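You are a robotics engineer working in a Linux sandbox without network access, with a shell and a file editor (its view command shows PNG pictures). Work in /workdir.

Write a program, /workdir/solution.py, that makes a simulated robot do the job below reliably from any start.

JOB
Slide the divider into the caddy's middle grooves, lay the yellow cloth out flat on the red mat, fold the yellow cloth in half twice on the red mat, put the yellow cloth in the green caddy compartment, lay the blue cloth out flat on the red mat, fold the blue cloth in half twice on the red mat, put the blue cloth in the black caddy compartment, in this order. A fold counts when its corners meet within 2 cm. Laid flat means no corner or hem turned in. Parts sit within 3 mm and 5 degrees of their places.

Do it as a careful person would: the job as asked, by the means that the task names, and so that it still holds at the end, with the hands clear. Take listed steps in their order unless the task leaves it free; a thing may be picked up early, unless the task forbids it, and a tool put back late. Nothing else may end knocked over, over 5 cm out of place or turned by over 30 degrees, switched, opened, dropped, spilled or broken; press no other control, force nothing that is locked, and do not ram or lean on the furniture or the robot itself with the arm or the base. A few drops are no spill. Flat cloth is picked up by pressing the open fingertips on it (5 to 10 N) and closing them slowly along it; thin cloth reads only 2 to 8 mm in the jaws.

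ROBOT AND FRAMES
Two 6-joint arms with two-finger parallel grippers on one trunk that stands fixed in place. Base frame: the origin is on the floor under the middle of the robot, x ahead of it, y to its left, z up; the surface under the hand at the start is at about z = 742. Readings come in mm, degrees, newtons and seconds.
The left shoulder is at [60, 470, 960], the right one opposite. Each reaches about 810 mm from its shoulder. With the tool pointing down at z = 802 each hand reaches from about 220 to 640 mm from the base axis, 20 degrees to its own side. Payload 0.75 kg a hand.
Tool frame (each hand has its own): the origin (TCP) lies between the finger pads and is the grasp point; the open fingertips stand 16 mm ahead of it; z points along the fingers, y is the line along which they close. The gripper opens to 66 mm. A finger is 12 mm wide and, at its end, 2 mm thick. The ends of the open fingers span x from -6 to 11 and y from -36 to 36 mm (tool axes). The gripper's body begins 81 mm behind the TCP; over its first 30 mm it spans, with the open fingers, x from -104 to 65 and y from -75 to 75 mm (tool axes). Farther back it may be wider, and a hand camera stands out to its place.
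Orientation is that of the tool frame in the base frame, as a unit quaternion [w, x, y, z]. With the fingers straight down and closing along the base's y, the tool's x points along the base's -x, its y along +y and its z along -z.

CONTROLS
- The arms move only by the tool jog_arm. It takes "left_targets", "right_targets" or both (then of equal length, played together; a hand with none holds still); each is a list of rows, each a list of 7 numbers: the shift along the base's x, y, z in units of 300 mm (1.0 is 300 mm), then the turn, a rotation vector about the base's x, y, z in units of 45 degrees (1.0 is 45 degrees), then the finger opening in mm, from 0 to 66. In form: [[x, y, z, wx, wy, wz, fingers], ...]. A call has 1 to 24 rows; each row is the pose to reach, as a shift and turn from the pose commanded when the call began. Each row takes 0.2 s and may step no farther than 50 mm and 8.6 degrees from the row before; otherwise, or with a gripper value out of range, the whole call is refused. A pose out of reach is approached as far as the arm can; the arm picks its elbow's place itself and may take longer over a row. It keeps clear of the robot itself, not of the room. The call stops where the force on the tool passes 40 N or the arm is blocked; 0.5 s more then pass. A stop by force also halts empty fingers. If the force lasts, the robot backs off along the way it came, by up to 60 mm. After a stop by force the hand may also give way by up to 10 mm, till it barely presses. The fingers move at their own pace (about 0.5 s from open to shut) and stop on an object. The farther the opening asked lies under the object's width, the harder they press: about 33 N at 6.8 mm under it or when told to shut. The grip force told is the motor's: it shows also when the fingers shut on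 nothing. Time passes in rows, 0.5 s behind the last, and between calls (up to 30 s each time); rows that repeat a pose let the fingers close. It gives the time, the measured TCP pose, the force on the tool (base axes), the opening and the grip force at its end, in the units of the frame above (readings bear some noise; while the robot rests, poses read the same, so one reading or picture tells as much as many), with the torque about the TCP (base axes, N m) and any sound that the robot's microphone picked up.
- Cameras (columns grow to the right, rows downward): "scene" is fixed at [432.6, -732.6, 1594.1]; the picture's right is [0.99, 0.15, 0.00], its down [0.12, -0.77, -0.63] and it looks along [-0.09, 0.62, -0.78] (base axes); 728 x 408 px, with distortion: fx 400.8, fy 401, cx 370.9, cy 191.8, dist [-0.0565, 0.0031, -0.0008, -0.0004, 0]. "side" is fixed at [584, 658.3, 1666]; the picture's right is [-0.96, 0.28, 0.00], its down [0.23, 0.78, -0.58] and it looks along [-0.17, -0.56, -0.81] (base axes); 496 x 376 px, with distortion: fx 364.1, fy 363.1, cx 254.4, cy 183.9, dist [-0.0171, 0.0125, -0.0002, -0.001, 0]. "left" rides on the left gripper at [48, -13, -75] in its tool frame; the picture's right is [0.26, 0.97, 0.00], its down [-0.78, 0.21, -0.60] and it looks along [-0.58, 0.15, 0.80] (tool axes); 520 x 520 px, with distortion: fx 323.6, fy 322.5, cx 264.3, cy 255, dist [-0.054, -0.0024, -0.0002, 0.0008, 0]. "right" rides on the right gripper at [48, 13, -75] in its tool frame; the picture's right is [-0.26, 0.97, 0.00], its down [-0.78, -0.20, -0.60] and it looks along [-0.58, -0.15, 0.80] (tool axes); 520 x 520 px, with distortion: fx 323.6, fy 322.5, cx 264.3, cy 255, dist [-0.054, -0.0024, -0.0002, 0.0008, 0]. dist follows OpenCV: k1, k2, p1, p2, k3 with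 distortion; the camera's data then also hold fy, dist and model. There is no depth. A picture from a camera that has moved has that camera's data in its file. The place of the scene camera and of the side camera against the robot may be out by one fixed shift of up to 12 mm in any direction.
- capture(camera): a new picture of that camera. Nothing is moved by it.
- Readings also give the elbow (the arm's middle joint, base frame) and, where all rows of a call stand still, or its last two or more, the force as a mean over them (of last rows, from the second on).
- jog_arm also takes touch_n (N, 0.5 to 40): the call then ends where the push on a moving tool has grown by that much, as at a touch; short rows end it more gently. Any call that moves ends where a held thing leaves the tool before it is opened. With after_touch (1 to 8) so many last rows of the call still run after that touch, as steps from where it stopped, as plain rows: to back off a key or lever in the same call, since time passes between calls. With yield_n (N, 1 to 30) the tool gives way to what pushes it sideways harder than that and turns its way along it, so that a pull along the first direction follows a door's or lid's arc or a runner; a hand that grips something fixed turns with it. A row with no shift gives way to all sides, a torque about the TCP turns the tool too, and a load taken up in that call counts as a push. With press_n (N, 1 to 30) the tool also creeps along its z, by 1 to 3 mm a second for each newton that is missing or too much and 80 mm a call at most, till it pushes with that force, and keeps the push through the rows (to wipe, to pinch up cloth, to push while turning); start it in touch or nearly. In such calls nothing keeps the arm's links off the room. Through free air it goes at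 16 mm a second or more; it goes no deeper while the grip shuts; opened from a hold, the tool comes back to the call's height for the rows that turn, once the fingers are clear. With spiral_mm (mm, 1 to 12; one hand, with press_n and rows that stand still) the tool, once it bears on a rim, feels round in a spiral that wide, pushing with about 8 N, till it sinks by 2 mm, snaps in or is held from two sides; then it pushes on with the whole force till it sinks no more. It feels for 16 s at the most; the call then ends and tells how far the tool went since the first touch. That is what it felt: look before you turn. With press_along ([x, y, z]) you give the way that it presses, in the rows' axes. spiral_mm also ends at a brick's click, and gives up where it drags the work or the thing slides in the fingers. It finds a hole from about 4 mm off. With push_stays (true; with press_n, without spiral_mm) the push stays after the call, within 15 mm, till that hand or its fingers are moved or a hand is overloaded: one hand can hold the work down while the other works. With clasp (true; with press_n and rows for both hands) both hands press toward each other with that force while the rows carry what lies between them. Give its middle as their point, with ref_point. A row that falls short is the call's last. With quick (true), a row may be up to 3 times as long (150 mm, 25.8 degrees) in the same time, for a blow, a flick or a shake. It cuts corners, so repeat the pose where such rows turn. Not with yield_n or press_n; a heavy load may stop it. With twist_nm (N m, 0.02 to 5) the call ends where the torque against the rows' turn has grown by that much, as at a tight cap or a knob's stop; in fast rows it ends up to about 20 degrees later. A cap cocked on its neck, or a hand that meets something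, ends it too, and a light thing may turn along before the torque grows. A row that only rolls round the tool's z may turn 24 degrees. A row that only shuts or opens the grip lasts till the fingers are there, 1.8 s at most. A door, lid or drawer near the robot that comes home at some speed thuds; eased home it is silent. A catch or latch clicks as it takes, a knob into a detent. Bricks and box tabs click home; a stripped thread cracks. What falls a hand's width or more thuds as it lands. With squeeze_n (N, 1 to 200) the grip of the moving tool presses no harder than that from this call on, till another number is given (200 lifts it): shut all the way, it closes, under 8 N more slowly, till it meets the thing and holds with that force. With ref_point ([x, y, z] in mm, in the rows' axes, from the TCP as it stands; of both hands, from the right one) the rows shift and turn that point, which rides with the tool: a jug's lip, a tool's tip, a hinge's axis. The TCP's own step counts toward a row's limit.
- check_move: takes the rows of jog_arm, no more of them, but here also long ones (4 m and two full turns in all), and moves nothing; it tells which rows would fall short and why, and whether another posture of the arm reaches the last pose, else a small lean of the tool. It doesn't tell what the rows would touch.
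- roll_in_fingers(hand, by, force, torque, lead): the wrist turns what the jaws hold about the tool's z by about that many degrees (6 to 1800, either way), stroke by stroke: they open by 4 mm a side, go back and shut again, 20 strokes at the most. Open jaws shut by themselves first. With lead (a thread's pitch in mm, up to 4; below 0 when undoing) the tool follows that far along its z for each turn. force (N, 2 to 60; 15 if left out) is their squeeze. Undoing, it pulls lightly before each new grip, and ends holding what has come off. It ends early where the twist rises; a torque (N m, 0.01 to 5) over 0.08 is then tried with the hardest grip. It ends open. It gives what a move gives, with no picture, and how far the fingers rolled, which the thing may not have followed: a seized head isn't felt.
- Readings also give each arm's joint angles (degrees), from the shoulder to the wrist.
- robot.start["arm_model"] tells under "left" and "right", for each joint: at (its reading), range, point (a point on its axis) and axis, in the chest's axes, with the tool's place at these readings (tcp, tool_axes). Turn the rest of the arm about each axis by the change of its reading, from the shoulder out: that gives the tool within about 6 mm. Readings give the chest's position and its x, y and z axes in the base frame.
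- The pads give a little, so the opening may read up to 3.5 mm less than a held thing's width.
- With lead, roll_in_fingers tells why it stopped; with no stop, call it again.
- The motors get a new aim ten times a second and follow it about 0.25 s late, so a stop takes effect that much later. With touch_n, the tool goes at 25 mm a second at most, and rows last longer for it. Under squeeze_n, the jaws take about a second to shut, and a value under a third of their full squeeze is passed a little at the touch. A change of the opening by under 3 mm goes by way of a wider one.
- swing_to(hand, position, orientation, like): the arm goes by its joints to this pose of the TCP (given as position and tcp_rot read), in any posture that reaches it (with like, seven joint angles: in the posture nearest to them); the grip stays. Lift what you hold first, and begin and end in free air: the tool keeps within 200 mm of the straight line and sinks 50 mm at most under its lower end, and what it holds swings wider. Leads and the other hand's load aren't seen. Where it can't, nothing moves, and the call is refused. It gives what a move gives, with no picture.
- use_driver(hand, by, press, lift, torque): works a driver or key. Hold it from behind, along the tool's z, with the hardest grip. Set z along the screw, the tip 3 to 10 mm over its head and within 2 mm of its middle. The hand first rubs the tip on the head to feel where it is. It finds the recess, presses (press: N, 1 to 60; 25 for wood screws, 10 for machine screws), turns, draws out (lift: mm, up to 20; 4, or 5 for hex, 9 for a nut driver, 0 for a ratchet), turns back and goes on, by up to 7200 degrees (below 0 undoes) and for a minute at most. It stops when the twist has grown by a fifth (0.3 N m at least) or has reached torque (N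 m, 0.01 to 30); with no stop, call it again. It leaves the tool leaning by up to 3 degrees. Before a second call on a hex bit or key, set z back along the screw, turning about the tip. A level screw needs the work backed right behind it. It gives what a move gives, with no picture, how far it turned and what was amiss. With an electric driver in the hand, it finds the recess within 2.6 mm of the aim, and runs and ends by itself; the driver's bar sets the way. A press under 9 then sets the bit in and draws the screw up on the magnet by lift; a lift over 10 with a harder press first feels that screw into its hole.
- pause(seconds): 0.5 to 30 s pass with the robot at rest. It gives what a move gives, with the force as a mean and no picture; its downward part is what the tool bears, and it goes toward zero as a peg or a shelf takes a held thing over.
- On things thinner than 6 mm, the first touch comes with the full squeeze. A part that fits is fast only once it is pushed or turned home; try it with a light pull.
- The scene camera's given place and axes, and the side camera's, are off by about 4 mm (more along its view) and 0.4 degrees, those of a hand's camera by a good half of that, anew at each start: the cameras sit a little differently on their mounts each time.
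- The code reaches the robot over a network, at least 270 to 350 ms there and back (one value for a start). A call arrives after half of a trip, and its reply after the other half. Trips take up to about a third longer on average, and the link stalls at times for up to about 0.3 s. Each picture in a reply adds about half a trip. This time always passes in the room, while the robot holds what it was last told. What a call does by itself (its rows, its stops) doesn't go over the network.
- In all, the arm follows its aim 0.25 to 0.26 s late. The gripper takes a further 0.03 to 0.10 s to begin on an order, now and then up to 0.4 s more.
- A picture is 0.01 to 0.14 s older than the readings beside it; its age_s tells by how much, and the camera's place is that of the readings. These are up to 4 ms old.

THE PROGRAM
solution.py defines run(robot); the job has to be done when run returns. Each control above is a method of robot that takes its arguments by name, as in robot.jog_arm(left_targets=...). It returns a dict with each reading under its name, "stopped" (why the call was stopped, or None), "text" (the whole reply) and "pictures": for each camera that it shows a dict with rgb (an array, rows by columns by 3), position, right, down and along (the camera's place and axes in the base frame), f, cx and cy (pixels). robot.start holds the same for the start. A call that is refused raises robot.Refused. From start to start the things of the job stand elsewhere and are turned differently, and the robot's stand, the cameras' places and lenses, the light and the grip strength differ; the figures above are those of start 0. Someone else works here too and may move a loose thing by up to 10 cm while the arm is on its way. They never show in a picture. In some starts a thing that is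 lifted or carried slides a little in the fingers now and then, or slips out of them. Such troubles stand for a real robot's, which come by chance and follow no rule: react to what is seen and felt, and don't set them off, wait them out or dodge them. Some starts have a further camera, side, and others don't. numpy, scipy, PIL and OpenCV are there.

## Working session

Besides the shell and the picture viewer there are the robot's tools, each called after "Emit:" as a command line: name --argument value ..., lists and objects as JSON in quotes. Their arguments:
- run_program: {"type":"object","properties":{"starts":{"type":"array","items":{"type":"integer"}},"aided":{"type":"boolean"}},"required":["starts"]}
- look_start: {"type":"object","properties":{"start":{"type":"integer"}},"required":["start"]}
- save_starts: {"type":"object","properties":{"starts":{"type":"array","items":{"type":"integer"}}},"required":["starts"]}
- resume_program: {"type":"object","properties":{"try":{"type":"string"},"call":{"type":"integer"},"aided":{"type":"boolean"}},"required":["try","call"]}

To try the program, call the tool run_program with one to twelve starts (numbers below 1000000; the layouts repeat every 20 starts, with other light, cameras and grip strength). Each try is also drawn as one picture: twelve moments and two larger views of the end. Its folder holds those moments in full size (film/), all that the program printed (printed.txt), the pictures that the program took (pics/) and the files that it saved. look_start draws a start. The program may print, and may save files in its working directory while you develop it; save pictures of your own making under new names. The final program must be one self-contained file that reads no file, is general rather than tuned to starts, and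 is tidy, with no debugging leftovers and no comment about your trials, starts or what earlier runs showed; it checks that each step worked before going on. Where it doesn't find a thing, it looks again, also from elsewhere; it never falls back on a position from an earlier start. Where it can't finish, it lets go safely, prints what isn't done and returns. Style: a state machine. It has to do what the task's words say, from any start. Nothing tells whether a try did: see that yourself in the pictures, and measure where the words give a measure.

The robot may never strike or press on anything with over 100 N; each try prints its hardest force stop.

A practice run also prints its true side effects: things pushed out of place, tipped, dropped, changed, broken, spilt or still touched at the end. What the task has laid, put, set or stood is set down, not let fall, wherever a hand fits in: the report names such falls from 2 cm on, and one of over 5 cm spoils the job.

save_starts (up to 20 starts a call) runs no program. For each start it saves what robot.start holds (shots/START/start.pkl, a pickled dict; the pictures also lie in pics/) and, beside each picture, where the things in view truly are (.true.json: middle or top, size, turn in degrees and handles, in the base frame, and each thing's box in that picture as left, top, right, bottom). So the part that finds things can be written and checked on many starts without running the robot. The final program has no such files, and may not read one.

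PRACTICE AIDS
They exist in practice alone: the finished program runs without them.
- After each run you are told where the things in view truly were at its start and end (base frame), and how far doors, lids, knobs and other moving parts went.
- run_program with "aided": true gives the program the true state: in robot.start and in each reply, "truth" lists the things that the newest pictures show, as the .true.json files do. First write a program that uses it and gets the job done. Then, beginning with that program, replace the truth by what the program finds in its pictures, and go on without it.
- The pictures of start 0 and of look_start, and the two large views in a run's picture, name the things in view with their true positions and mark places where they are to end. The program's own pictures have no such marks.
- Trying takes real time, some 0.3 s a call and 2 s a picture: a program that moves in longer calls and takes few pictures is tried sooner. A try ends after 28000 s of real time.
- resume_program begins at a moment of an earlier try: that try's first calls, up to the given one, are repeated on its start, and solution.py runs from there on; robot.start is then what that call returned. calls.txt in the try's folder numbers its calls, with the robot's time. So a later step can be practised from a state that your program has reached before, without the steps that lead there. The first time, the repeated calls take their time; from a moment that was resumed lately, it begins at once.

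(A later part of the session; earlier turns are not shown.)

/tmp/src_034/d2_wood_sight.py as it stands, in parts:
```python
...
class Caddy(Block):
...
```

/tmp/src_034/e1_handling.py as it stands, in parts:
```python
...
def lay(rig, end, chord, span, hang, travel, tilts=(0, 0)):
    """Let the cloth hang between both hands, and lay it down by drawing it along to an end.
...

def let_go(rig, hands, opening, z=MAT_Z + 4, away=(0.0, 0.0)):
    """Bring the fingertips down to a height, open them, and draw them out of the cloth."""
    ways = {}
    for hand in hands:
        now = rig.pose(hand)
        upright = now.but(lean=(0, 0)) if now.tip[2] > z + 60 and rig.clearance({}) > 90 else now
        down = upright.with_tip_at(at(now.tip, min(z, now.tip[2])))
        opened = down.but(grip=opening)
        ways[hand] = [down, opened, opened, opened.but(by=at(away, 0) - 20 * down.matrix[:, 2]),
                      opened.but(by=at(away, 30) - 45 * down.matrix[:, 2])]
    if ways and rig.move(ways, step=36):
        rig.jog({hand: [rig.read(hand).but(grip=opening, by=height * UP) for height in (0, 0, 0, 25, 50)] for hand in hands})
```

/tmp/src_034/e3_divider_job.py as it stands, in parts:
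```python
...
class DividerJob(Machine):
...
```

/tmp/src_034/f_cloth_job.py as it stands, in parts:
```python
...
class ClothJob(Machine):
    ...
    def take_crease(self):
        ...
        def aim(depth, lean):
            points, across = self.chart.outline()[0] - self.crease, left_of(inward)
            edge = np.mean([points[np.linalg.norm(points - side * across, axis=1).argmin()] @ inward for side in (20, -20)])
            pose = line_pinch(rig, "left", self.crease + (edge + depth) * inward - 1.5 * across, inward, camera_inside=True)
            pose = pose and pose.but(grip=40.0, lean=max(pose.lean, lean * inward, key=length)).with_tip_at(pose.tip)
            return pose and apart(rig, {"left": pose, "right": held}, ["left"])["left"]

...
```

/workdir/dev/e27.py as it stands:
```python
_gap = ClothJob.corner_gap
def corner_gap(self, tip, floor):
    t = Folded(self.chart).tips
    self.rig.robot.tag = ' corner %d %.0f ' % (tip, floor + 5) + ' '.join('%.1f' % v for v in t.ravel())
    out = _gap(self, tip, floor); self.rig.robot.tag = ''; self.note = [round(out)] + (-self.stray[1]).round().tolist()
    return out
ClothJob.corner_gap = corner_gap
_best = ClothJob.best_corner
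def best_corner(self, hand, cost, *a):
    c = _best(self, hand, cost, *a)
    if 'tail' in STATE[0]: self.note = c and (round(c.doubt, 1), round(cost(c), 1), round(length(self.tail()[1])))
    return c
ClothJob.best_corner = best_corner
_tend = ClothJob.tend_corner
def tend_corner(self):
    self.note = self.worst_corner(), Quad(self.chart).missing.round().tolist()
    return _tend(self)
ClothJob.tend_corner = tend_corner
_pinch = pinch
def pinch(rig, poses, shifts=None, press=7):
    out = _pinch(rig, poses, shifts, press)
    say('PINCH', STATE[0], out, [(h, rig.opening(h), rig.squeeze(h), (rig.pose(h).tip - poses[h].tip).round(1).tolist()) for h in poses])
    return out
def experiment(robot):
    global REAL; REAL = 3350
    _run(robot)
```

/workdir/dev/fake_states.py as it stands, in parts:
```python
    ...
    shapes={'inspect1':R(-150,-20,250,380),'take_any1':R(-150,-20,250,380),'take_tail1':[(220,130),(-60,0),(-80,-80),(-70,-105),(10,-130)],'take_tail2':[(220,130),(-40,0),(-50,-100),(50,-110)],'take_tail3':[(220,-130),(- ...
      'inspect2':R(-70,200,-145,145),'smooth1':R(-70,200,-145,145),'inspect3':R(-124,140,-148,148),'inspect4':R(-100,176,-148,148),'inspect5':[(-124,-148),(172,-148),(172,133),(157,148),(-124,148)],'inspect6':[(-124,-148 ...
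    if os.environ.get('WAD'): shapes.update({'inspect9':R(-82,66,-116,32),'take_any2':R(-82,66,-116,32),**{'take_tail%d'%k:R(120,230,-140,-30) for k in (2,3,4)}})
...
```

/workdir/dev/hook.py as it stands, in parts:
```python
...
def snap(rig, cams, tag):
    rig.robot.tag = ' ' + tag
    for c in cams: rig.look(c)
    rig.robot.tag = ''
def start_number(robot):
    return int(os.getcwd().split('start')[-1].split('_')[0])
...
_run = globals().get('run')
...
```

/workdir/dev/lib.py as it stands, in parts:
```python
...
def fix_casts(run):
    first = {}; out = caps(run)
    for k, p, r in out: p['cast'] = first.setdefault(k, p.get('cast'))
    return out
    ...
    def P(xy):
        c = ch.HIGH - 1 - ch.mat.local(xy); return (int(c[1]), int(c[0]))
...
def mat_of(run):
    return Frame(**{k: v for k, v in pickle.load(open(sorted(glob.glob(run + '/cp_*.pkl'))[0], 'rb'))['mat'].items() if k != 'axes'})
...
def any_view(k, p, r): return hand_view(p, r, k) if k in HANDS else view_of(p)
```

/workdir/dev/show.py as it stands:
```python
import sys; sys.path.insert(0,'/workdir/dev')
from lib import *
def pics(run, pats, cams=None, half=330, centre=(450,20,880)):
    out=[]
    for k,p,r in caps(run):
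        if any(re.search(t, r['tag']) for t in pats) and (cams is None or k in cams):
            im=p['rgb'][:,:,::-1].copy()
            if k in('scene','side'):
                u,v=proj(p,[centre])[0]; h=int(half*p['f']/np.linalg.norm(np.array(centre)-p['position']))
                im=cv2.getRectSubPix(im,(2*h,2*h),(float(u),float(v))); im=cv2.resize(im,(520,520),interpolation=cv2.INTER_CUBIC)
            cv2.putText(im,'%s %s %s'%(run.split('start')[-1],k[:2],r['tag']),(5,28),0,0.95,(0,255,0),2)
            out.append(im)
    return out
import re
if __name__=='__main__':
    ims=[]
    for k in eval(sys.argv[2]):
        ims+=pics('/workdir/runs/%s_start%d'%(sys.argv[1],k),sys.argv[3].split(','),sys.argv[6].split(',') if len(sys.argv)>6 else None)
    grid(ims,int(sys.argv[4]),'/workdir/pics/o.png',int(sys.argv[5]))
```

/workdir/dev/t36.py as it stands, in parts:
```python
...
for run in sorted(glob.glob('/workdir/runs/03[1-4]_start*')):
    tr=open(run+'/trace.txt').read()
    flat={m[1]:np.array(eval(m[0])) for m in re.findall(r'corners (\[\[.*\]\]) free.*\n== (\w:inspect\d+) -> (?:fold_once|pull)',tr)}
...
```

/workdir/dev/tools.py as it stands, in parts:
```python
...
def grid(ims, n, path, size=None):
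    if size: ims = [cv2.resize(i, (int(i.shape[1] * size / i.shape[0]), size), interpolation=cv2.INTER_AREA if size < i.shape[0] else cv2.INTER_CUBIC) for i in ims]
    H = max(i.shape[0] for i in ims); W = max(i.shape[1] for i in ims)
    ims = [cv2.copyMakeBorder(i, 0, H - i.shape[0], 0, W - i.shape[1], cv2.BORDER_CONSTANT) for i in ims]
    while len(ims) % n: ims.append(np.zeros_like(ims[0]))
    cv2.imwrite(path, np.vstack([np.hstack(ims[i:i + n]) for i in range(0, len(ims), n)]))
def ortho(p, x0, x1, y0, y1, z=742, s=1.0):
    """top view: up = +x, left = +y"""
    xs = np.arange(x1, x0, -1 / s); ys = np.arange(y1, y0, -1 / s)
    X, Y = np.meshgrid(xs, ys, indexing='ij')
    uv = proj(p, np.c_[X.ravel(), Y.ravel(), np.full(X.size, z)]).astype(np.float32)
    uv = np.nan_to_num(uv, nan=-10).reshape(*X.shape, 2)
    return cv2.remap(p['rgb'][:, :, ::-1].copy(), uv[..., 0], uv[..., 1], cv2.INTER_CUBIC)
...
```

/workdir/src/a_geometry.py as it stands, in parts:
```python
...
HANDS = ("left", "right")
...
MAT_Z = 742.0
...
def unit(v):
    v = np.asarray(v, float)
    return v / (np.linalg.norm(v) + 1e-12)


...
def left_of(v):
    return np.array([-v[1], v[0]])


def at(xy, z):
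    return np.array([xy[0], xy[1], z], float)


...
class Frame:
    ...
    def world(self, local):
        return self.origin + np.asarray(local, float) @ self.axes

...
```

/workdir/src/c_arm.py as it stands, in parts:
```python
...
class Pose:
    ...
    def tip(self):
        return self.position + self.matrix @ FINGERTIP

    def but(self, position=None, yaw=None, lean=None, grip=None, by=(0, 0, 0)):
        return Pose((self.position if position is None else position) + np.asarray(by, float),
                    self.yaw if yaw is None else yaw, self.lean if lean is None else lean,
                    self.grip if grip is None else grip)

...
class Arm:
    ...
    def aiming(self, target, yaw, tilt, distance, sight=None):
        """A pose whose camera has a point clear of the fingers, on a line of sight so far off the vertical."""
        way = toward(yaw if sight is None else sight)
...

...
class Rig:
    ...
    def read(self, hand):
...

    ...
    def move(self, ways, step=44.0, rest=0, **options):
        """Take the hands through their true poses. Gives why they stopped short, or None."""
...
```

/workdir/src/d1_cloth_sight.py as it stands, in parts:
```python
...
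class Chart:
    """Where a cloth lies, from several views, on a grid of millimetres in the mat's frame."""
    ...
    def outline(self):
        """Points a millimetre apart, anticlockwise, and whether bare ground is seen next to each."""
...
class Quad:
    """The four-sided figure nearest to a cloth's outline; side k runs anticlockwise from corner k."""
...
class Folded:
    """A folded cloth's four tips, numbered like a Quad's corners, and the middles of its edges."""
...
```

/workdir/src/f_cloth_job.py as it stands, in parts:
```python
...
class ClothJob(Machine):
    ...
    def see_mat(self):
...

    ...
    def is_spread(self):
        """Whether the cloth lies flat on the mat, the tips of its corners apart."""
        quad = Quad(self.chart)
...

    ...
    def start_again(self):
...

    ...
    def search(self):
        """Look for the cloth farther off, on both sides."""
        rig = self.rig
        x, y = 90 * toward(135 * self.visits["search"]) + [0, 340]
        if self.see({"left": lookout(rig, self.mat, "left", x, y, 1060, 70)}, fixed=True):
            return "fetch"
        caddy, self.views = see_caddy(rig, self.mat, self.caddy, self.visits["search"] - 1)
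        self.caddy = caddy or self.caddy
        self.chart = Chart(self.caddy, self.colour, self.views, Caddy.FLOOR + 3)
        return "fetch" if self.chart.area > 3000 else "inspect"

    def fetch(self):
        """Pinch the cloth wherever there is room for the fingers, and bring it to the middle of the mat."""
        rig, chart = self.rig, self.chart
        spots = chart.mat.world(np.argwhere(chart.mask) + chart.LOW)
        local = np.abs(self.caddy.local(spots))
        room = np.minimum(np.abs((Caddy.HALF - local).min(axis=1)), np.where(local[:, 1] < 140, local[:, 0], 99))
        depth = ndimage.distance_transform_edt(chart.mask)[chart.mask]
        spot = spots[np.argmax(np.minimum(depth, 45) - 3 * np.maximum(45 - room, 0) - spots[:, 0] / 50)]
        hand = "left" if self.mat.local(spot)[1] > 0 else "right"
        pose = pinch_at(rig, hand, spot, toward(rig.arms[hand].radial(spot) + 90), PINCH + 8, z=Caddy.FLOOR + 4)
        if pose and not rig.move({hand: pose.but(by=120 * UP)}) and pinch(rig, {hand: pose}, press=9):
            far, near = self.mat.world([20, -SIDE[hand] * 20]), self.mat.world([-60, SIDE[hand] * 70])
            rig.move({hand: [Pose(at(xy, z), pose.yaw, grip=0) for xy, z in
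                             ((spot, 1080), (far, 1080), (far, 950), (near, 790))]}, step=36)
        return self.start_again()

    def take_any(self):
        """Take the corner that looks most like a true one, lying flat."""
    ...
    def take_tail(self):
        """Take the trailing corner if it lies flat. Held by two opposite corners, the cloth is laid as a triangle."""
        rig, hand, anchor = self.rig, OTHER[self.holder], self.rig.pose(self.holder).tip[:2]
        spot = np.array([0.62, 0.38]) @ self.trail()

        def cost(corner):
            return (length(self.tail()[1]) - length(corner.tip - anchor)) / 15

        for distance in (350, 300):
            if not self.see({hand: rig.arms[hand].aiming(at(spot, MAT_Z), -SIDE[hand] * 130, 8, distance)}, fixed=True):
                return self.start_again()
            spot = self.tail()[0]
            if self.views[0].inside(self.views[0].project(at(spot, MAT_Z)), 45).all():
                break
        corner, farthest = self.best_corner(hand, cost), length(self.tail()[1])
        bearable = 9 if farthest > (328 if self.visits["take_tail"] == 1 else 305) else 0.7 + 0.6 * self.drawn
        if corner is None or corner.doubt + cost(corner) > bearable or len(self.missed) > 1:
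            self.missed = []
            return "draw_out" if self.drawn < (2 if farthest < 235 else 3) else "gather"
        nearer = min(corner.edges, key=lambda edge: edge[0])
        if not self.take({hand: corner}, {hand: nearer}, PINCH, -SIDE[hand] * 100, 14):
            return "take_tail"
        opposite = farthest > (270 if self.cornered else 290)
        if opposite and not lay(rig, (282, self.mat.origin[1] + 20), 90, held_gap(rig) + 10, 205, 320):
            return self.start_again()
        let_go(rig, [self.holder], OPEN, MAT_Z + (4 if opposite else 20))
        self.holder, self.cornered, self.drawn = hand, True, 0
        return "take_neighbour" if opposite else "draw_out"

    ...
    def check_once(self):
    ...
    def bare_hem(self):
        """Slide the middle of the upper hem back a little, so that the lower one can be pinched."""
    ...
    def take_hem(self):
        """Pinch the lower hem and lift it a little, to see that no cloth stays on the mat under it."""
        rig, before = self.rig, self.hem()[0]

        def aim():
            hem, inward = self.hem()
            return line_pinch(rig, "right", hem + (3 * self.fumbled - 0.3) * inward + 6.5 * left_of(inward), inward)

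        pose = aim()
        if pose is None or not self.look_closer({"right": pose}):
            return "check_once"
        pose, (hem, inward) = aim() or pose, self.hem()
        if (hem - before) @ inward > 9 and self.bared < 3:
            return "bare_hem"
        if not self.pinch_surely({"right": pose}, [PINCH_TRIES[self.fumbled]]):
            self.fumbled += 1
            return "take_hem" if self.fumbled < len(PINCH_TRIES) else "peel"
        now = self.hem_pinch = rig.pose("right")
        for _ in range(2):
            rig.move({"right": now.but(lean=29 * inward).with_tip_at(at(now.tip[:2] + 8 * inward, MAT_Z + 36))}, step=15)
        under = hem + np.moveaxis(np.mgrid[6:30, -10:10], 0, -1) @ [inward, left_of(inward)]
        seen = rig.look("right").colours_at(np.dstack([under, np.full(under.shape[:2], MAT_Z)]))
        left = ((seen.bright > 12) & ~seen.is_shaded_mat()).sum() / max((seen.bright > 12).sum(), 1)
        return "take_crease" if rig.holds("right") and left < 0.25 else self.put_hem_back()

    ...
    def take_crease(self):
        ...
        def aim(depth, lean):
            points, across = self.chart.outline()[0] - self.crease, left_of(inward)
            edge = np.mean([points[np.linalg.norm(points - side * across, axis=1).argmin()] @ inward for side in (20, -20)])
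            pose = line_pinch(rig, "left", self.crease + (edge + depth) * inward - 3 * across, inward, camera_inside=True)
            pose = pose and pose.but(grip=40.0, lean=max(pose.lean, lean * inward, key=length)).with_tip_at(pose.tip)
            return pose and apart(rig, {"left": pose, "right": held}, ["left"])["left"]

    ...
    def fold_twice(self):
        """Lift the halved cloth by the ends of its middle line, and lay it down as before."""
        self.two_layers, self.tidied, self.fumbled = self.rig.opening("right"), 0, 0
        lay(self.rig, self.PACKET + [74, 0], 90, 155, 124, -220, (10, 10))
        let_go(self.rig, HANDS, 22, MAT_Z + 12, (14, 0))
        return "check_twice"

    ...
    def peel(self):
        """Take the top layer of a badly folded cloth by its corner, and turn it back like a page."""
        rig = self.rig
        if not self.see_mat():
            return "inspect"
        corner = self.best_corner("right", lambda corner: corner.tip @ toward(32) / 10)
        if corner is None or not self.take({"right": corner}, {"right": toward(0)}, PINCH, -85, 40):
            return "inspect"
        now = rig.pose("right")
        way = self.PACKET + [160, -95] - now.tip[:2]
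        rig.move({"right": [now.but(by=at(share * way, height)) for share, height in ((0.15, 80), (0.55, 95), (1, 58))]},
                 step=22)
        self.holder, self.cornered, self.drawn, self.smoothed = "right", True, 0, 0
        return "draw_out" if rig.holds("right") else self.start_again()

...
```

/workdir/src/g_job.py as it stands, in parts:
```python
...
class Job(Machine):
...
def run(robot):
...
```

View /workdir/pics/o.png

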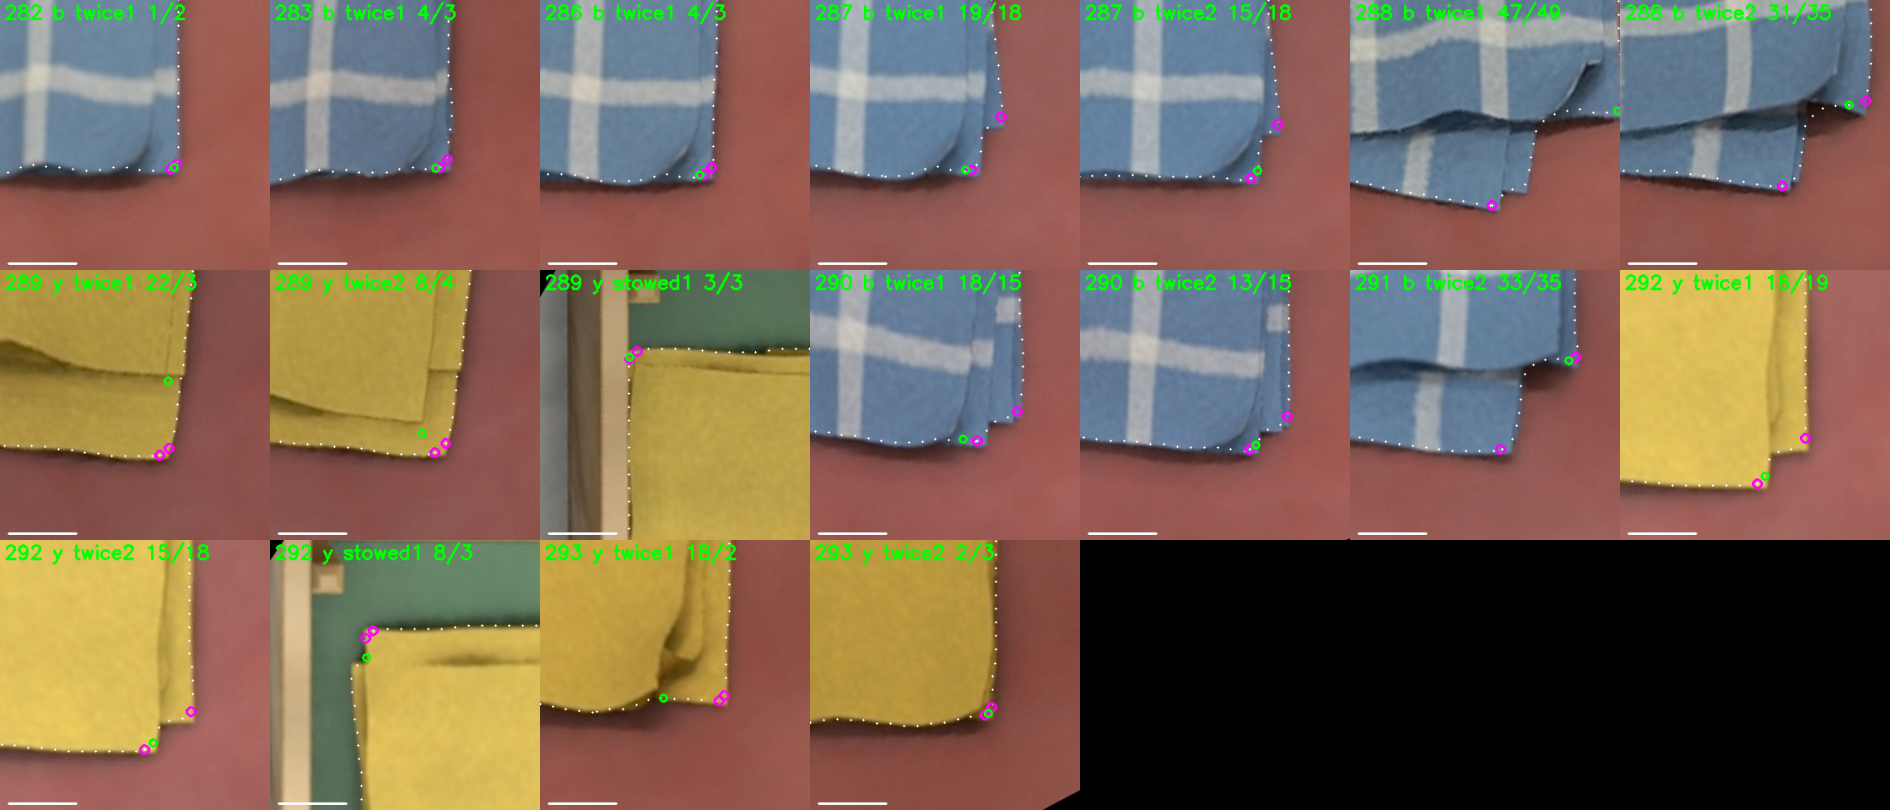

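```bash
cd /workdir/dev; cat > t38.py <<'EOF'
from lib import *
import re,sys
from multiprocessing import Pool
def one(run):
    tr=open(run+'/trace.txt').read(); mat=mat_of(run); cs=fix_casts(run); out=[]
    for m in re.finditer(r'== (\w):check_once(\d+) -> bare_hem((?:(?!== \w:check_once).)*?)== \w:check_twice\d+ -> \w+ t=\d+ real=\d+ ([^\n]*)',tr,re.S):
        col,n,body,res=m.groups()
        views=[any_view(c,p,r) for c,p,r in cs if r['tag'].startswith('%s:check_once%s '%(col,n))]
        ch=Chart(mat,'yellow' if col=='y' else 'blue',views); q=Quad(ch); f=Folded(ch)
        tips=[]
        for st,h in (('take_hem','r'),('take_crease','l')):
            t=re.findall(r'%s\d+ [\w.]*pinch.pinch t=.*?%s tip\[\s*([-\d.]+)\s+([-\d.]+).*?aim\[\s*([-\d.]+)\s+([-\d.]+).*n14'.replace('.*n14','')%(st,h),body)
            tips.append(np.array(t[-1],float)[:2])
        line=unit(q.middles[3]-q.middles[1]); X=-left_of(line); o=q.middles[1]
        out.append('%s%s hem: pinch %5.1f mid %5.1f | crease: pinch %5.1f mid %5.1f | cen %4.1f | %s'%(run[-3:],col,(tips[0]-o)@X,(f.middles[1]-o)@X,(tips[1]-o)@X,(f.middles[3]-o)@X,(ch.middle-o)@X,re.sub(r' b\[.*?\]','',res)))
    return out
with Pool(2) as P:
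    for o in P.map(one,sorted(glob.glob('/workdir/runs/03[2-5]_start*'))):
        for l in o: print(l)
EOF
time python3 t38.py; rm -f ../pics/o.png; python3 show.py 035 "[284,289,290,293]" "take_tail[2-6] see$|peel[12] see$" 9 220 left
```

```text
multiprocessing.pool.RemoteTraceback: 
"""
Traceback (most recent call last):
  File "/workdir/dev/t38.py", line 13, in one
    tips.append(np.array(t[-1],float)[:2])
                         ~^^^^
IndexError: list index out of range
"""

The above exception was the direct cause of the following exception:

Traceback (most recent call last):
  File "/workdir/dev/t38.py", line 18, in <module>
    for o in P.map(one,sorted(glob.glob('/workdir/runs/03[2-5]_start*'))):
             ~~~~~^^^^^^^^^^^^^^^^^^^^^^^^^^^^^^^^^^^^^^^^^^^^^^^^^^^^^^^
IndexError: list index out of range

real	0m18.004s
user	0m30.333s
sys	0m4.170s
```

View /workdir/pics/o.png

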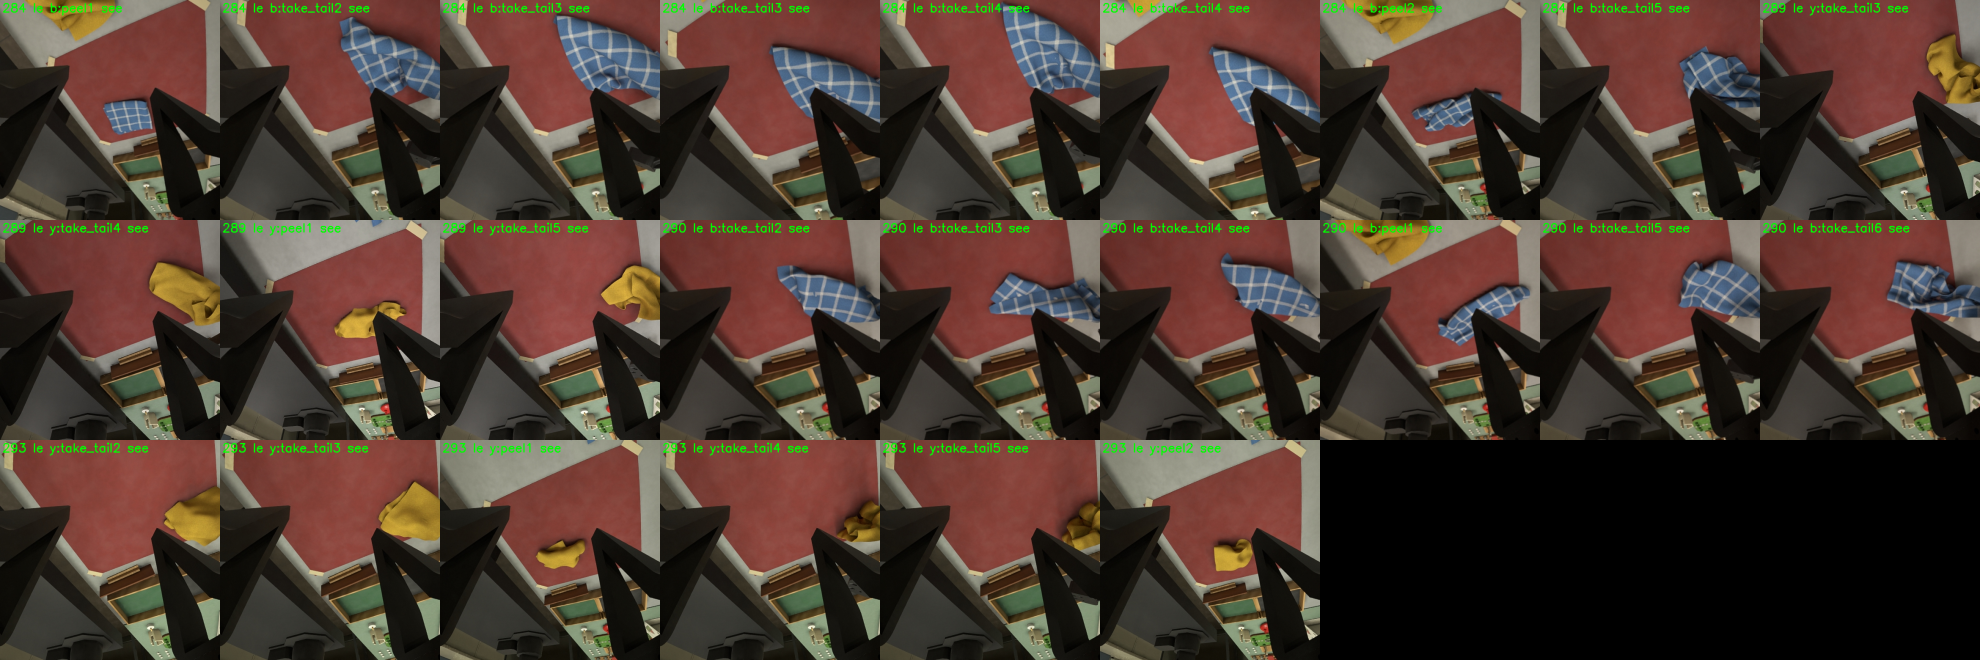

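```bash
cd /workdir/dev; sed -i 's/tips.append(np.array(t\[-1\],float)\[:2\])/tips.append(np.array(t[-1],float)[:2] if t else np.zeros(2))/' t38.py; (python3 t38.py > /tmp/t38.txt 2>&1 &) ; python3 - <<'EOF'
import re,glob
for s in (259,261,262,264,265,272,276,282,284,287,289,290,291,292,293):
    tr=open(glob.glob('/workdir/runs/03?_start%d/trace.txt'%s)[0]).read(); out=[]
    tr=tr[tr.rfind('fold_once1 ->'):]
    for l in tr.split('\n'):
        m=re.match(r"PINCH \w:(take_any|peel|take_tail|fetch)\d+ True \[\('(\w)\w+', ([\d.]+)",l)
        if m: out.append('[%s %s o%s]'%(m[1][-4:],m[2],m[3]))
        m=re.match(r"== \w:take_tail\d+ -> (\w+) t=\d+ real=\d+ *(.*)",l)
        if m: out.append(re.sub('np.float64|[() ]','',m[2]))
    print(s,' '.join(out))
EOF
sleep 24; cat /tmp/t38.txt
```

```text
259 [_any r o2.6] None None [_any r o3.1] 1.0,0.8,197 4.7,0.0,257 3.0,0.8,193 [_any r o1.8] 4.3,0.4,153 2.5,0.1,190 [_any r o2.8] None None [_any r o1.8] 2.3,-0.3,159 None [_any r o1.7] 
261 [peel r o4.0] None None [_any r o2.4] None None [_any r o2.9] 1.8,0.7,164 [tail l o2.6] 2.0,-0.2,228
262 [_any l o2.0] 1.3,0.1,290 [tail r o1.8] 6.1,0.2,351 [_any l o2.0] [tail r o1.9] 4.0,0.1,347 [_any r o2.0] 2.0,0.1,200 2.6,-0.2,253 4.4,0.0,209 [_any r o2.0] None 3.2,0.3,207
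264 [peel r o2.1] None 
265 [_any r o2.5] 2.5,-0.1,218 2.3,-0.1,224 [_any r o1.3] 1.5,-0.2,276 [tail l o2.1] 1.2,-0.1,289 1.8,-0.2,259 [tail r o1.5] 1.8,-0.3,264 [tail l o2.3] 1.1,-0.2,277 [_any r o1.7] [tail l o1.9] 2.1,-0.2,367
272 [_any r o6.7] None None [peel r o2.9]
276 [_any r o8.8] 2.3,-0.3,209 [tail l o1.7] 0.6,-0.1,239
282 [_any r o9.3] 2.6,0.5,208 3.8,0.0,274 [tail l o1.8] 1.7,0.1,198 [tail r o1.8] 1.7,-0.3,319
284 [peel r o1.6] 1.5,-0.1,289 3.5,0.0,302 7.9,0.1,305 [peel r o1.5] [tail l o4.0] 1.1,-0.1,210 3.9,0.8,196 2.7,1.0,186
287 [_any r o2.2] 3.1,-0.4,206 [tail l o1.9] 1.0,-0.1,216 [tail r o2.1] 1.3,-0.2,342
289 [etch r o2.7] [_any r o3.8] None 2.8,0.6,183 [peel r o2.9] None 
290 [_any r o3.2] 2.0,-0.3,256 3.9,0.0,268 5.2,0.5,250 [peel r o2.1] 2.2,0.2,195 [tail l o1.7] 1.1,0.0,218 
291 [peel r o1.8] [tail l o1.8] 1.5,-0.2,306 [peel r o1.9] 1.5,-0.2,298 
292 [etch r o2.3] [_any r o7.3] 1.5,-0.2,174 1.5,-0.2,174 [tail l o1.6] 1.8,-0.2,200 4.5,0.2,242 [tail r o1.9] 1.1,-0.2,315
293 [_any r o2.2] None None [peel r o2.8] None None [peel r o4.7] 
246y hem: pinch   0.2 mid   0.7 | crease: pinch -425.9 mid  -0.1 | cen -0.1 | 23.2k [145 147 136 148] [0.0, 4.0]
247y hem: pinch  -0.9 mid  -0.1 | crease: pinch -430.8 mid   0.3 | cen  0.1 | 23.2k [144 149 131 153] [0.0, 0.0]
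251y hem: pinch  -2.0 mid  -0.3 | crease: pinch -428.8 mid  -1.6 | cen -0.4 |  
252b hem: pinch   0.5 mid  -0.4 | crease: pinch -433.7 mid  -0.5 | cen  0.5 | 22.4k [147 147 138 149] [-0.0, 2.0]
253b hem: pinch  -5.0 mid   0.1 | crease: pinch -429.2 mid  -1.5 | cen  0.7 | 22.3k [145 148 134 143] [1.0, 7.0]
254b hem: pinch  -0.6 mid  -0.3 | crease: pinch -438.1 mid  -2.4 | cen  1.1 | 22.2k [143 147 137 149] [0.0, 7.0]
255b hem: pinch  -9.9 mid   4.5 | crease: pinch -426.7 mid   1.2 | cen -0.9 | 22.3k [147 148 138 142] [0.0, 5.0]
256y hem: pinch  -0.2 mid   1.1 | crease: pinch -432.5 mid  -0.1 | cen -0.6 | 23.4k [153 145 138 148] [0.0, 10.0]
257y hem: pinch  -2.0 mid   0.7 | crease: pinch -428.1 mid  -0.2 | cen  0.1 | 22.9k [143 151 127 152] [0.0, 0.0]
258y hem: pinch  -5.4 mid  -2.6 | crease: pinch  -0.7 mid  -1.1 | cen -0.2 | 22.3k [157 141 126 136] [1.0, 28.0]
258y hem: pinch  -3.0 mid  -0.4 | crease: pinch   3.2 mid   0.7 | cen  0.1 | 23.0k [151 150 130 146] [0.0, 9.0]
260y hem: pinch  -8.3 mid  -7.1 | crease: pinch  11.8 mid  13.3 | cen  0.1 | 23.2k [143 147 140 150] [3.0, 8.0]
260b hem: pinch -10.2 mid  -8.7 | crease: pinch   9.6 mid   9.9 | cen  0.5 | 22.3k [139 148 134 154] [0.0, 0.0]
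261y hem: pinch   1.0 mid   0.8 | crease: pinch  -2.2 mid   0.3 | cen  0.6 | 24.2k [142 146 134 151] [-0.0, 1.0]
263y hem: pinch  -2.2 mid   0.2 | crease: pinch  -3.8 mid  -0.9 | cen -0.3 | 23.0k [151 151 139 148] [-0.0, 3.0]
263b hem: pinch  -3.4 mid  -1.4 | crease: pinch  -1.7 mid  -0.8 | cen  0.5 | 22.2k [148 147 138 149] [0.0, 0.0]
264y hem: pinch -11.2 mid -10.2 | crease: pinch  14.1 mid  17.6 | cen  1.6 | 23.4k [154 144 138 148] [1.0, 11.0]
264b hem: pinch -12.4 mid  -6.9 | crease: pinch  10.8 mid  13.7 | cen  1.4 | 23.5k [161 139 136 137] 
266y hem: pinch   1.1 mid  -0.0 | crease: pinch  -0.5 mid  -0.5 | cen -0.2 | 23.5k [152 140 141 149] [0.0, 4.0]
266b hem: pinch   0.3 mid   1.4 | crease: pinch  -1.0 mid  -1.6 | cen  0.5 | 22.4k [144 146 137 151] [0.0, 0.0]
267y hem: pinch   0.6 mid  -0.4 | crease: pinch  -3.1 mid  -0.5 | cen  0.0 | 23.4k [146 144 135 150] [0.0, 3.0]
269y hem: pinch  -0.6 mid  -1.7 | crease: pinch  -3.3 mid  -0.8 | cen -0.0 | 23.1k [142 148 138 151] [0.0, 0.0]
269b hem: pinch   1.3 mid  -0.1 | crease: pinch  -3.5 mid   0.0 | cen  0.8 | 22.5k [143 144 140 150] [0.0, 5.0]
270b hem: pinch   1.4 mid  -1.3 | crease: pinch  -5.8 mid  -0.4 | cen  0.5 | 21.8k [143 142 133 147] [-0.0, 4.0]
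271b hem: pinch -10.0 mid  -5.3 | crease: pinch  10.9 mid  11.2 | cen -1.0 | 22.3k [144 145 138 151] [-0.0, 8.0]
272b hem: pinch  -0.6 mid  -1.8 | crease: pinch  -1.2 mid  -0.5 | cen  1.0 | 22.3k [148 146 135 150] [-0.0, 7.0]
274b hem: pinch  -1.6 mid   0.5 | crease: pinch  -6.2 mid  -1.1 | cen -0.3 | 22.1k [136 147 136 144] [0.0, 0.0]
275b hem: pinch  -3.1 mid  -1.5 | crease: pinch  -3.2 mid  -0.8 | cen  1.6 | 22.1k [142 146 136 150] [-0.0, 5.0]
276b hem: pinch -14.0 mid   2.8 | crease: pinch  -0.2 mid   1.6 | cen  1.3 | 23.9k [150 140 128 151] [-3.0, 29.0]
277y hem: pinch   0.1 mid  -0.4 | crease: pinch  -6.3 mid  -1.3 | cen  0.0 | 23.8k [137 157 134 151] [1.0, 11.0]
278b hem: pinch  -0.4 mid  -0.1 | crease: pinch  -5.3 mid  -2.2 | cen  0.7 | 22.6k [153 144 139 142] [2.0, 59.0]
279b hem: pinch -10.0 mid  -7.2 | crease: pinch   8.6 mid  10.0 | cen  1.3 | 22.3k [145 144 138 149] [0.0, 8.0]
280b hem: pinch -16.3 mid  -4.2 | crease: pinch  17.6 mid  12.7 | cen -0.5 | 21.8k [146 142 133 152] [0.0, 11.0]
281b hem: pinch  -2.3 mid   0.6 | crease: pinch  -2.9 mid  -0.5 | cen  0.4 | 22.0k [147 148 135 151] [0.0, 0.0]
282b hem: pinch  -3.8 mid   0.4 | crease: pinch  -7.2 mid  -0.4 | cen  0.5 | 22.1k [145 148 136 149] [2, -0.0, -0.0]
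283b hem: pinch  -8.5 mid  -0.8 | crease: pinch  -5.6 mid  -0.5 | cen  1.3 | 22.1k [143 149 136 152] [4, -1.0, 2.0]
284b hem: pinch  -7.3 mid   1.8 | crease: pinch  -2.4 mid  -1.5 | cen  1.0 | 23.0k [161 141 128 139] 
285y hem: pinch  -6.4 mid   1.8 | crease: pinch  -1.3 mid  -2.6 | cen -1.7 | 25.7k [151 159 138 160] 
286b hem: pinch  -6.5 mid   0.1 | crease: pinch  -1.7 mid  -1.0 | cen  0.3 | 22.2k [148 148 135 150] [4, -1.0, 2.0]
287b hem: pinch  -6.5 mid  -0.5 | crease: pinch  -3.7 mid  -0.9 | cen  0.7 | 22.1k [143 149 136 152] [19, -7.0, 5.0]
288b hem: pinch  -7.0 mid   0.2 | crease: pinch   2.4 mid   0.2 | cen  0.8 | 24.6k [145 153 135 142] [47, 11.0, -15.0]
288b hem: pinch  -8.7 mid   0.9 | crease: pinch  -4.2 mid  -1.2 | cen  1.0 | 24.1k [148 153 139 145] [31, 10.0, -7.0]
289y hem: pinch  -7.9 mid   0.3 | crease: pinch   0.1 mid  -0.2 | cen -0.1 | 23.6k [148 157 129 148] [23, 18.0, -1.0]
290b hem: pinch  -6.3 mid   1.1 | crease: pinch  -5.5 mid  -1.7 | cen  1.2 | 22.5k [146 148 131 145] [19, -4.0, 9.0]
291b hem: pinch -10.5 mid  -0.3 | crease: pinch  -1.0 mid  -1.7 | cen  2.2 | 23.9k [163 129 137 138] 
291b hem: pinch -15.2 mid  -9.3 | crease: pinch  11.2 mid  12.4 | cen  0.3 | 23.7k [150 157 129 144] [33, 11.0, -8.0]
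292y hem: pinch   2.1 mid  -0.6 | crease: pinch  -3.6 mid  -2.1 | cen  0.2 | 23.2k [153 136 139 149] [17, -4.0, 4.0]
293y hem: pinch  -3.8 mid  -0.9 | crease: pinch  -4.2 mid  -0.9 | cen  0.1 | 23.6k [152 148 141 148] [18, -0.0, 15.0]
```

```bash
cd /workdir/dev; cat > t39.py <<'EOF'
from lib import *
import re,sys
ims=[]
for s in (255,276,280):
    run=glob.glob('/workdir/runs/03?_start%d'%s)[0]; tr=open(run+'/trace.txt').read(); mat=mat_of(run); views=[]
    t=np.array(re.findall(r'take_hem\d+ [\w.]*pinch.pinch t=.*?r tip\[\s*([-\d.]+)\s+([-\d.]+)',tr)[-1],float)
    for c,p,r in fix_casts(run):
        if re.search(r'check_once1 |take_hem. look_closer',r['tag']):
            views.append(any_view(c,p,r))
            if c=='left': continue
            ch=Chart(mat,'blue',views); f=Folded(ch); S=1.3
            im=ortho(p,250,610,-120,120,MAT_Z+2,S); P=lambda xy:(int((120-xy[1])*S),int((610-xy[0])*S))
            for q in ch.outline()[0][::4]: cv2.circle(im,P(q),1,(0,255,0),-1)
            for q in list(f.tips)+[f.middles[1]]: cv2.circle(im,P(q),4,(0,255,255),2)
            cv2.drawMarker(im,P(t),(255,0,255),0,14,2); cv2.putText(im,'%d %s'%(s,r['tag'][2:13]),(5,22),0,0.7,(0,255,0),2); ims.append(im)
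grid(ims,len(ims),'/workdir/pics/o.png',340)
EOF
rm -f ../pics/o.png; python3 t39.py
```

```text
(no output)
```

View /workdir/pics/o.png

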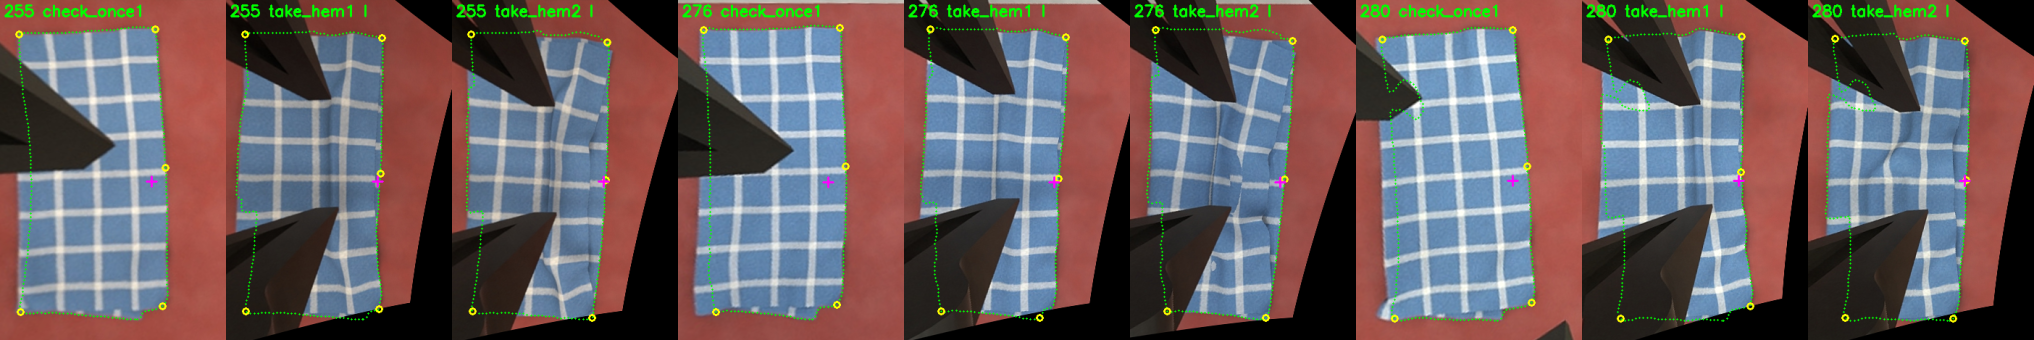

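```bash
cd /workdir; cp -r src /tmp/src_035; grep -hE "tidy1 sweep(.touch_down)? t" runs/035_start{287,290,292,289}/trace.txt | awk 'NR%4==3||NR%4==0' | cut -c1-150; python3 - <<'EOF'
def sub(p, pairs):
    s=open(p).read()
    for a,b in pairs:
        assert s.count(a)==1,(p,a,s.count(a)); s=s.replace(a,b)
    open(p,'w').write(s)
F='src/f_cloth_job.py'
sub(F,[("inward + 6.5 * left_of(inward)","inward + 2 * left_of(inward)"),("(3 * self.fumbled - 0.3) * inward","(0.3 + 3 * self.fumbled) * inward"),
 ("inward - 3 * across","inward - 1.5 * across"),
 ('''self.bared < 3:
            return "bare_hem"''','''self.bared < 3:
            return "check_once"'''),
 ('''        bearable = 9 if farthest > (328 if self.visits["take_tail"] == 1 else 305) else 0.7 + 0.6 * self.drawn
''','''        sure = farthest > (328 if self.visits["take_tail"] == 1 else 305)
        bearable = 9 if sure or self.drawn > 2 else (0.7 + 0.6 * self.drawn) * (2.4 if farthest < 270 else 1)
'''),
 ('''        self.start_again()
        return "peel" if self.visits["gather"] % 4 else "inspect"''','''        self.start_again()
        self.last = "gather"
        return "peel" if self.visits["gather"] % 3 else "inspect"'''),
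 ('''        rig = self.rig
        if not self.see_mat():
            return "inspect"
        corner = self.best_corner("right"''','''        rig, depth, self.last = self.rig, 10 if self.last == "gather" else 40, None
        if not self.see_mat():
            return "inspect"
        corner = self.best_corner("right"'''),("PINCH, -85, 40)","PINCH, -85, depth)"),
 ('''        lay(self.rig, self.PACKET + [74, 0], 90, 155, 124, -220, (10, 10))
        let_go(self.rig, HANDS, 22, MAT_Z + 12, (14, 0))
''','''        lay(self.rig, self.PACKET + [64, 0], 90, 155, 124, -210, (10, 10))
        let_go(self.rig, HANDS, 22, MAT_Z + 4, (4, 0), (18, 0))
'''),
])
sub('src/e1_handling.py',[('''away=(0.0, 0.0)):
    """Bring the fingertips down to a height, open them, and draw them out of the cloth."""''','''away=(0.0, 0.0), onward=(0.0, 0.0)):
    """Bring the fingertips onward and down to a height, open them in passing, and draw them away out of the cloth."""'''),
("at(now.tip, min(z, now.tip[2])))\n        opened = down.but(grip=opening)","at(now.tip[:2] + onward, min(z, now.tip[2])))\n        opened = down.but(grip=opening, by=at(onward, 0) / 2)")])
s=open('dev/e27.py').read()
s=s[:s.index('def experiment')]+'''
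def experiment(robot):
    global CLOCK, K, REAL, let_go
    if 'truth' not in robot.start and 'fake' not in os.getcwd(): return _run(robot)
    CLOCK = 420; REAL = 1020; K = (start_number(robot) - 294) % 12
    _lg = let_go
    def let_go(rig, hands, opening, z=MAT_Z + 4, away=(0., 0.), onward=(0., 0.)):
        if onward[0] and K % 2: return _lg(rig, hands, 14, MAT_Z + 7, away, (26, 0))
        return _lg(rig, hands, opening, z, away, onward)
    _ct = ClothJob.check_twice
    def check_twice(self):
        self.stray = None; out = _ct(self); rig = self.rig
        if self.chart.area < 3000: return 'done'
        t = Folded(self.chart).tips[1]
        rig.move({'right': rig.arms['right'].aiming(at(t + [25, 0], MAT_Z), 90, 56, 185)})
        snap(rig, ['right'], 'edge %.1f %.1f' % tuple(t))
        if self.stray is None or self.tidied or time.time() - rig.robot.t0 > 1300: return 'done'
        self.stray = self.stray[0], np.array([max(self.stray[1][0] + 8, 14) if self.stray[1][0] > -5 else self.stray[1][0], self.stray[1][1] - 3]), self.stray[2]
        return 'tidy'
    ClothJob.check_twice = check_twice
    _w = ClothJob.worst_corner
    ClothJob.worst_corner = lambda self: None if self.tended.sum() > 1 or Quad(self.chart).missing.max() < 13 else _w(self)
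    _in = ClothJob.inspect
    def inspect(self):
        out = _in(self)
        return 'fold_once' if out == 'smooth' and self.is_spread() else out
    ClothJob.inspect = inspect
    def _no_divider(j):
        j.caddy = Caddy([*j.mat.world([5, -405]), 0, 0, 0]); j.green_side = -1; return True
    DividerJob.work = _no_divider
    Job.STEPS = {k: Job.STEPS[k] for k in ('set_divider', 'stow_yellow' if K in (10, 11) else 'stow_blue')}
    _run(robot)
'''
open('dev/e30.py','w').write(s)
EOF
cd dev; sh build.sh dev/e30.py; (G='==|Error|MOVE|fold_twice1|check_twice1' python3 fake_states.py 6 > /tmp/f1.txt 2>&1 & G='==|Error|MOVE|fold_twice1' python3 fake_states.py 7 > /tmp/f2.txt 2>&1; wait); tail -16 /tmp/f1.txt | cut -c1-250; tail -8 /tmp/f2.txt | cut -c1-150
```

```text
#169 b:tidy1 sweep.touch_down t=371.9 n3   | r tip[348.6 -84.8 746.3] aim[348.3 -85.  746.5] yaw0 lean[-0. -0.] F[2. 1. 3.] o11.6 g0
#170 b:tidy1 sweep t=374.6 n9   | r tip[352.4 -87.4 744.4] aim[358.6 -92.6 746.3] yaw0 lean[-0. -0.] F[-1.  2.  6.] o11.5 g0
#216 b:tidy1 sweep.touch_down t=418.7 n4   | r tip[351.9 -77.7 746.3] aim[351.1 -77.8 746.6] yaw-0 lean[-0. -0.] F[1. 2. 3.] o11.8 g0
#217 b:tidy1 sweep t=421.3 n9   | r tip[354.9 -81.2 744.3] aim[359.  -88.9 746.3] yaw1 lean[-0.  1.] F[2. 7. 6.] o11.6 g0
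#153 y:tidy1 sweep.touch_down t=327.3 n3   | r tip[341.9 -82.  747.5] aim[341.6 -82.6 746.9] yaw0 lean[-0. -0.] F[1. 0. 2.] o12.0 g0
#154 y:tidy1 sweep t=329.9 n9   | r tip[343.7 -81.9 744.9] aim[349.4 -88.5 747.5] yaw1 lean[-0.  0.] F[1. 6. 7.] o12.0 g0
#167 y:tidy1 sweep.touch_down t=355.6 n4   | r tip[363.9 -80.2 747.2] aim[365.5 -80.  746.8] yaw-0 lean[-0.  0.] F[1. 0. 2.] o12.2 g0
#168 y:tidy1 sweep t=358.2 n9   | r tip[345.2 -72.2 744.1] aim[342.2 -76.3 747.2] yaw-0 lean[0. 1.] F[5. 5. 7.] o12.1 g0
== b:take_hem1 -> take_crease t=200 real=5  
== b:take_crease1 -> fold_twice t=217 real=6  
#134 b:fold_twice1 lay t=220.1 n12   | l tip[245.9  32.5 901. ] aim[245.9  32.5 901. ] yaw89 lean[ -0. -16.] F[ 0. -1.  0.] o1.3 g30 | r tip[ 246.3 -116.3  900.5] aim[ 246.3 -116.3  900.5] yaw90 lean[ 0. 16.] F[0. 0. 0.] o1.3 g30
#135 b:fold_twice1 lay t=223.0 n10   | l tip[456.   33.5 753.1] aim[456.   33.5 753.1] yaw89 lean[-10. -14.] F[ 0. -1.  0.] o1.3 g30 | r tip[ 456.6 -117.5  752.6] aim[ 456.6 -117.5  752.6] yaw90 lean[-10.  14.] F[0. 0. 0.] o1.3 g30
#136 b:fold_twice1 let_go.let_go t=225.0 n6   | l tip[494.9  44.2 819. ] aim[494.9  44.2 819. ] yaw89 lean[ -7. -17.] F[ 0. -1.  0.] o22.0 g30 | r tip[ 495.9 -128.3  818.6] aim[ 495.9 -128.3  818.6] yaw90 lean[-10.  14.] F[0. 0. 0.] o22.0 g30
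== b:fold_twice1 -> check_twice t=225 real=6  
#137 b:check_twice1 check_twice.see_packet.see t=230.7 n24   | l tip[405.8  99.2 913.9] aim[405.8  99.2 913.9] yaw-64 lean[-1. -2.] F[ 0. -1.  0.] o59.7 g30 | r tip[ 407.2 -182.8  913.7] aim[ 407.2 -182.8  913.7] yaw90 lean[-1.  2.] F[0. 0. 0.] o59.7
#138 b:check_twice1 check_twice.see_packet.see t=232.3 n4   | l tip[392. 108. 930.] aim[392. 108. 930.] yaw-90 lean[0. 0.] F[ 0. -1.  0.] o66.0 g30 | r tip[ 392.4 -191.8  929.7] aim[ 392.4 -191.8  929.7] yaw90 lean[ 0. -0.] F[0. 0. 0.] o66.0 g30
#141 b:check_twice1 check_twice.corner_gap.corner_gap t=235.0 n9   | r tip[ 288.9 -113.7  833.2] aim[ 288.9 -113.7  833.2] yaw45 lean[18. 18.] F[0. 0. 0.] o66.0 g30
== b:check_twice1 -> tidy t=235 real=6 22.2k [148 147 147 147] b[1 1 1 1] [21, 12.0, 13.0]
#143 b:check_twice1  t=237.6 n9   | r tip[ 343.2 -173.2  809.9] aim[ 343.2 -173.2  809.9] yaw90 lean[ 0. 43.] F[0. 0. 0.] o66.0 g30
== b:tidy1 -> check_twice t=253 real=6  
== b:check_twice2 -> take_packet t=259 real=6 22.2k [148 147 147 147] b[1 1 1 1] [1, -0.0, 0.0]
== b:check_twice2 -> done t=262 real=7  
Not done: turning out a corner of the blue cloth

#140 b:fold_twice1 let_go.let_go t=227.1 n6   | l tip[509.6  42.5 821.9] aim[509.6  42.5 821.9] yaw90 lean[ -4. -20.] F[ 0. -0. -0.] o14.0 g30 | r tip
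== b:fold_twice1 -> check_twice t=227 real=6  
== b:check_twice1 -> tidy t=237 real=6 22.2k [148 147 147 147] b[1 1 1 1] [21, 12.0, 13.0]
== b:tidy1 -> check_twice t=255 real=6  
== b:check_twice2 -> take_packet t=261 real=7 22.2k [148 147 147 147] b[1 1 1 1] [1, -0.0, 0.0]
== b:check_twice2 -> done t=264 real=7  
Not done: turning out a corner of the blue cloth

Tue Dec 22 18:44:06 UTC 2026
```

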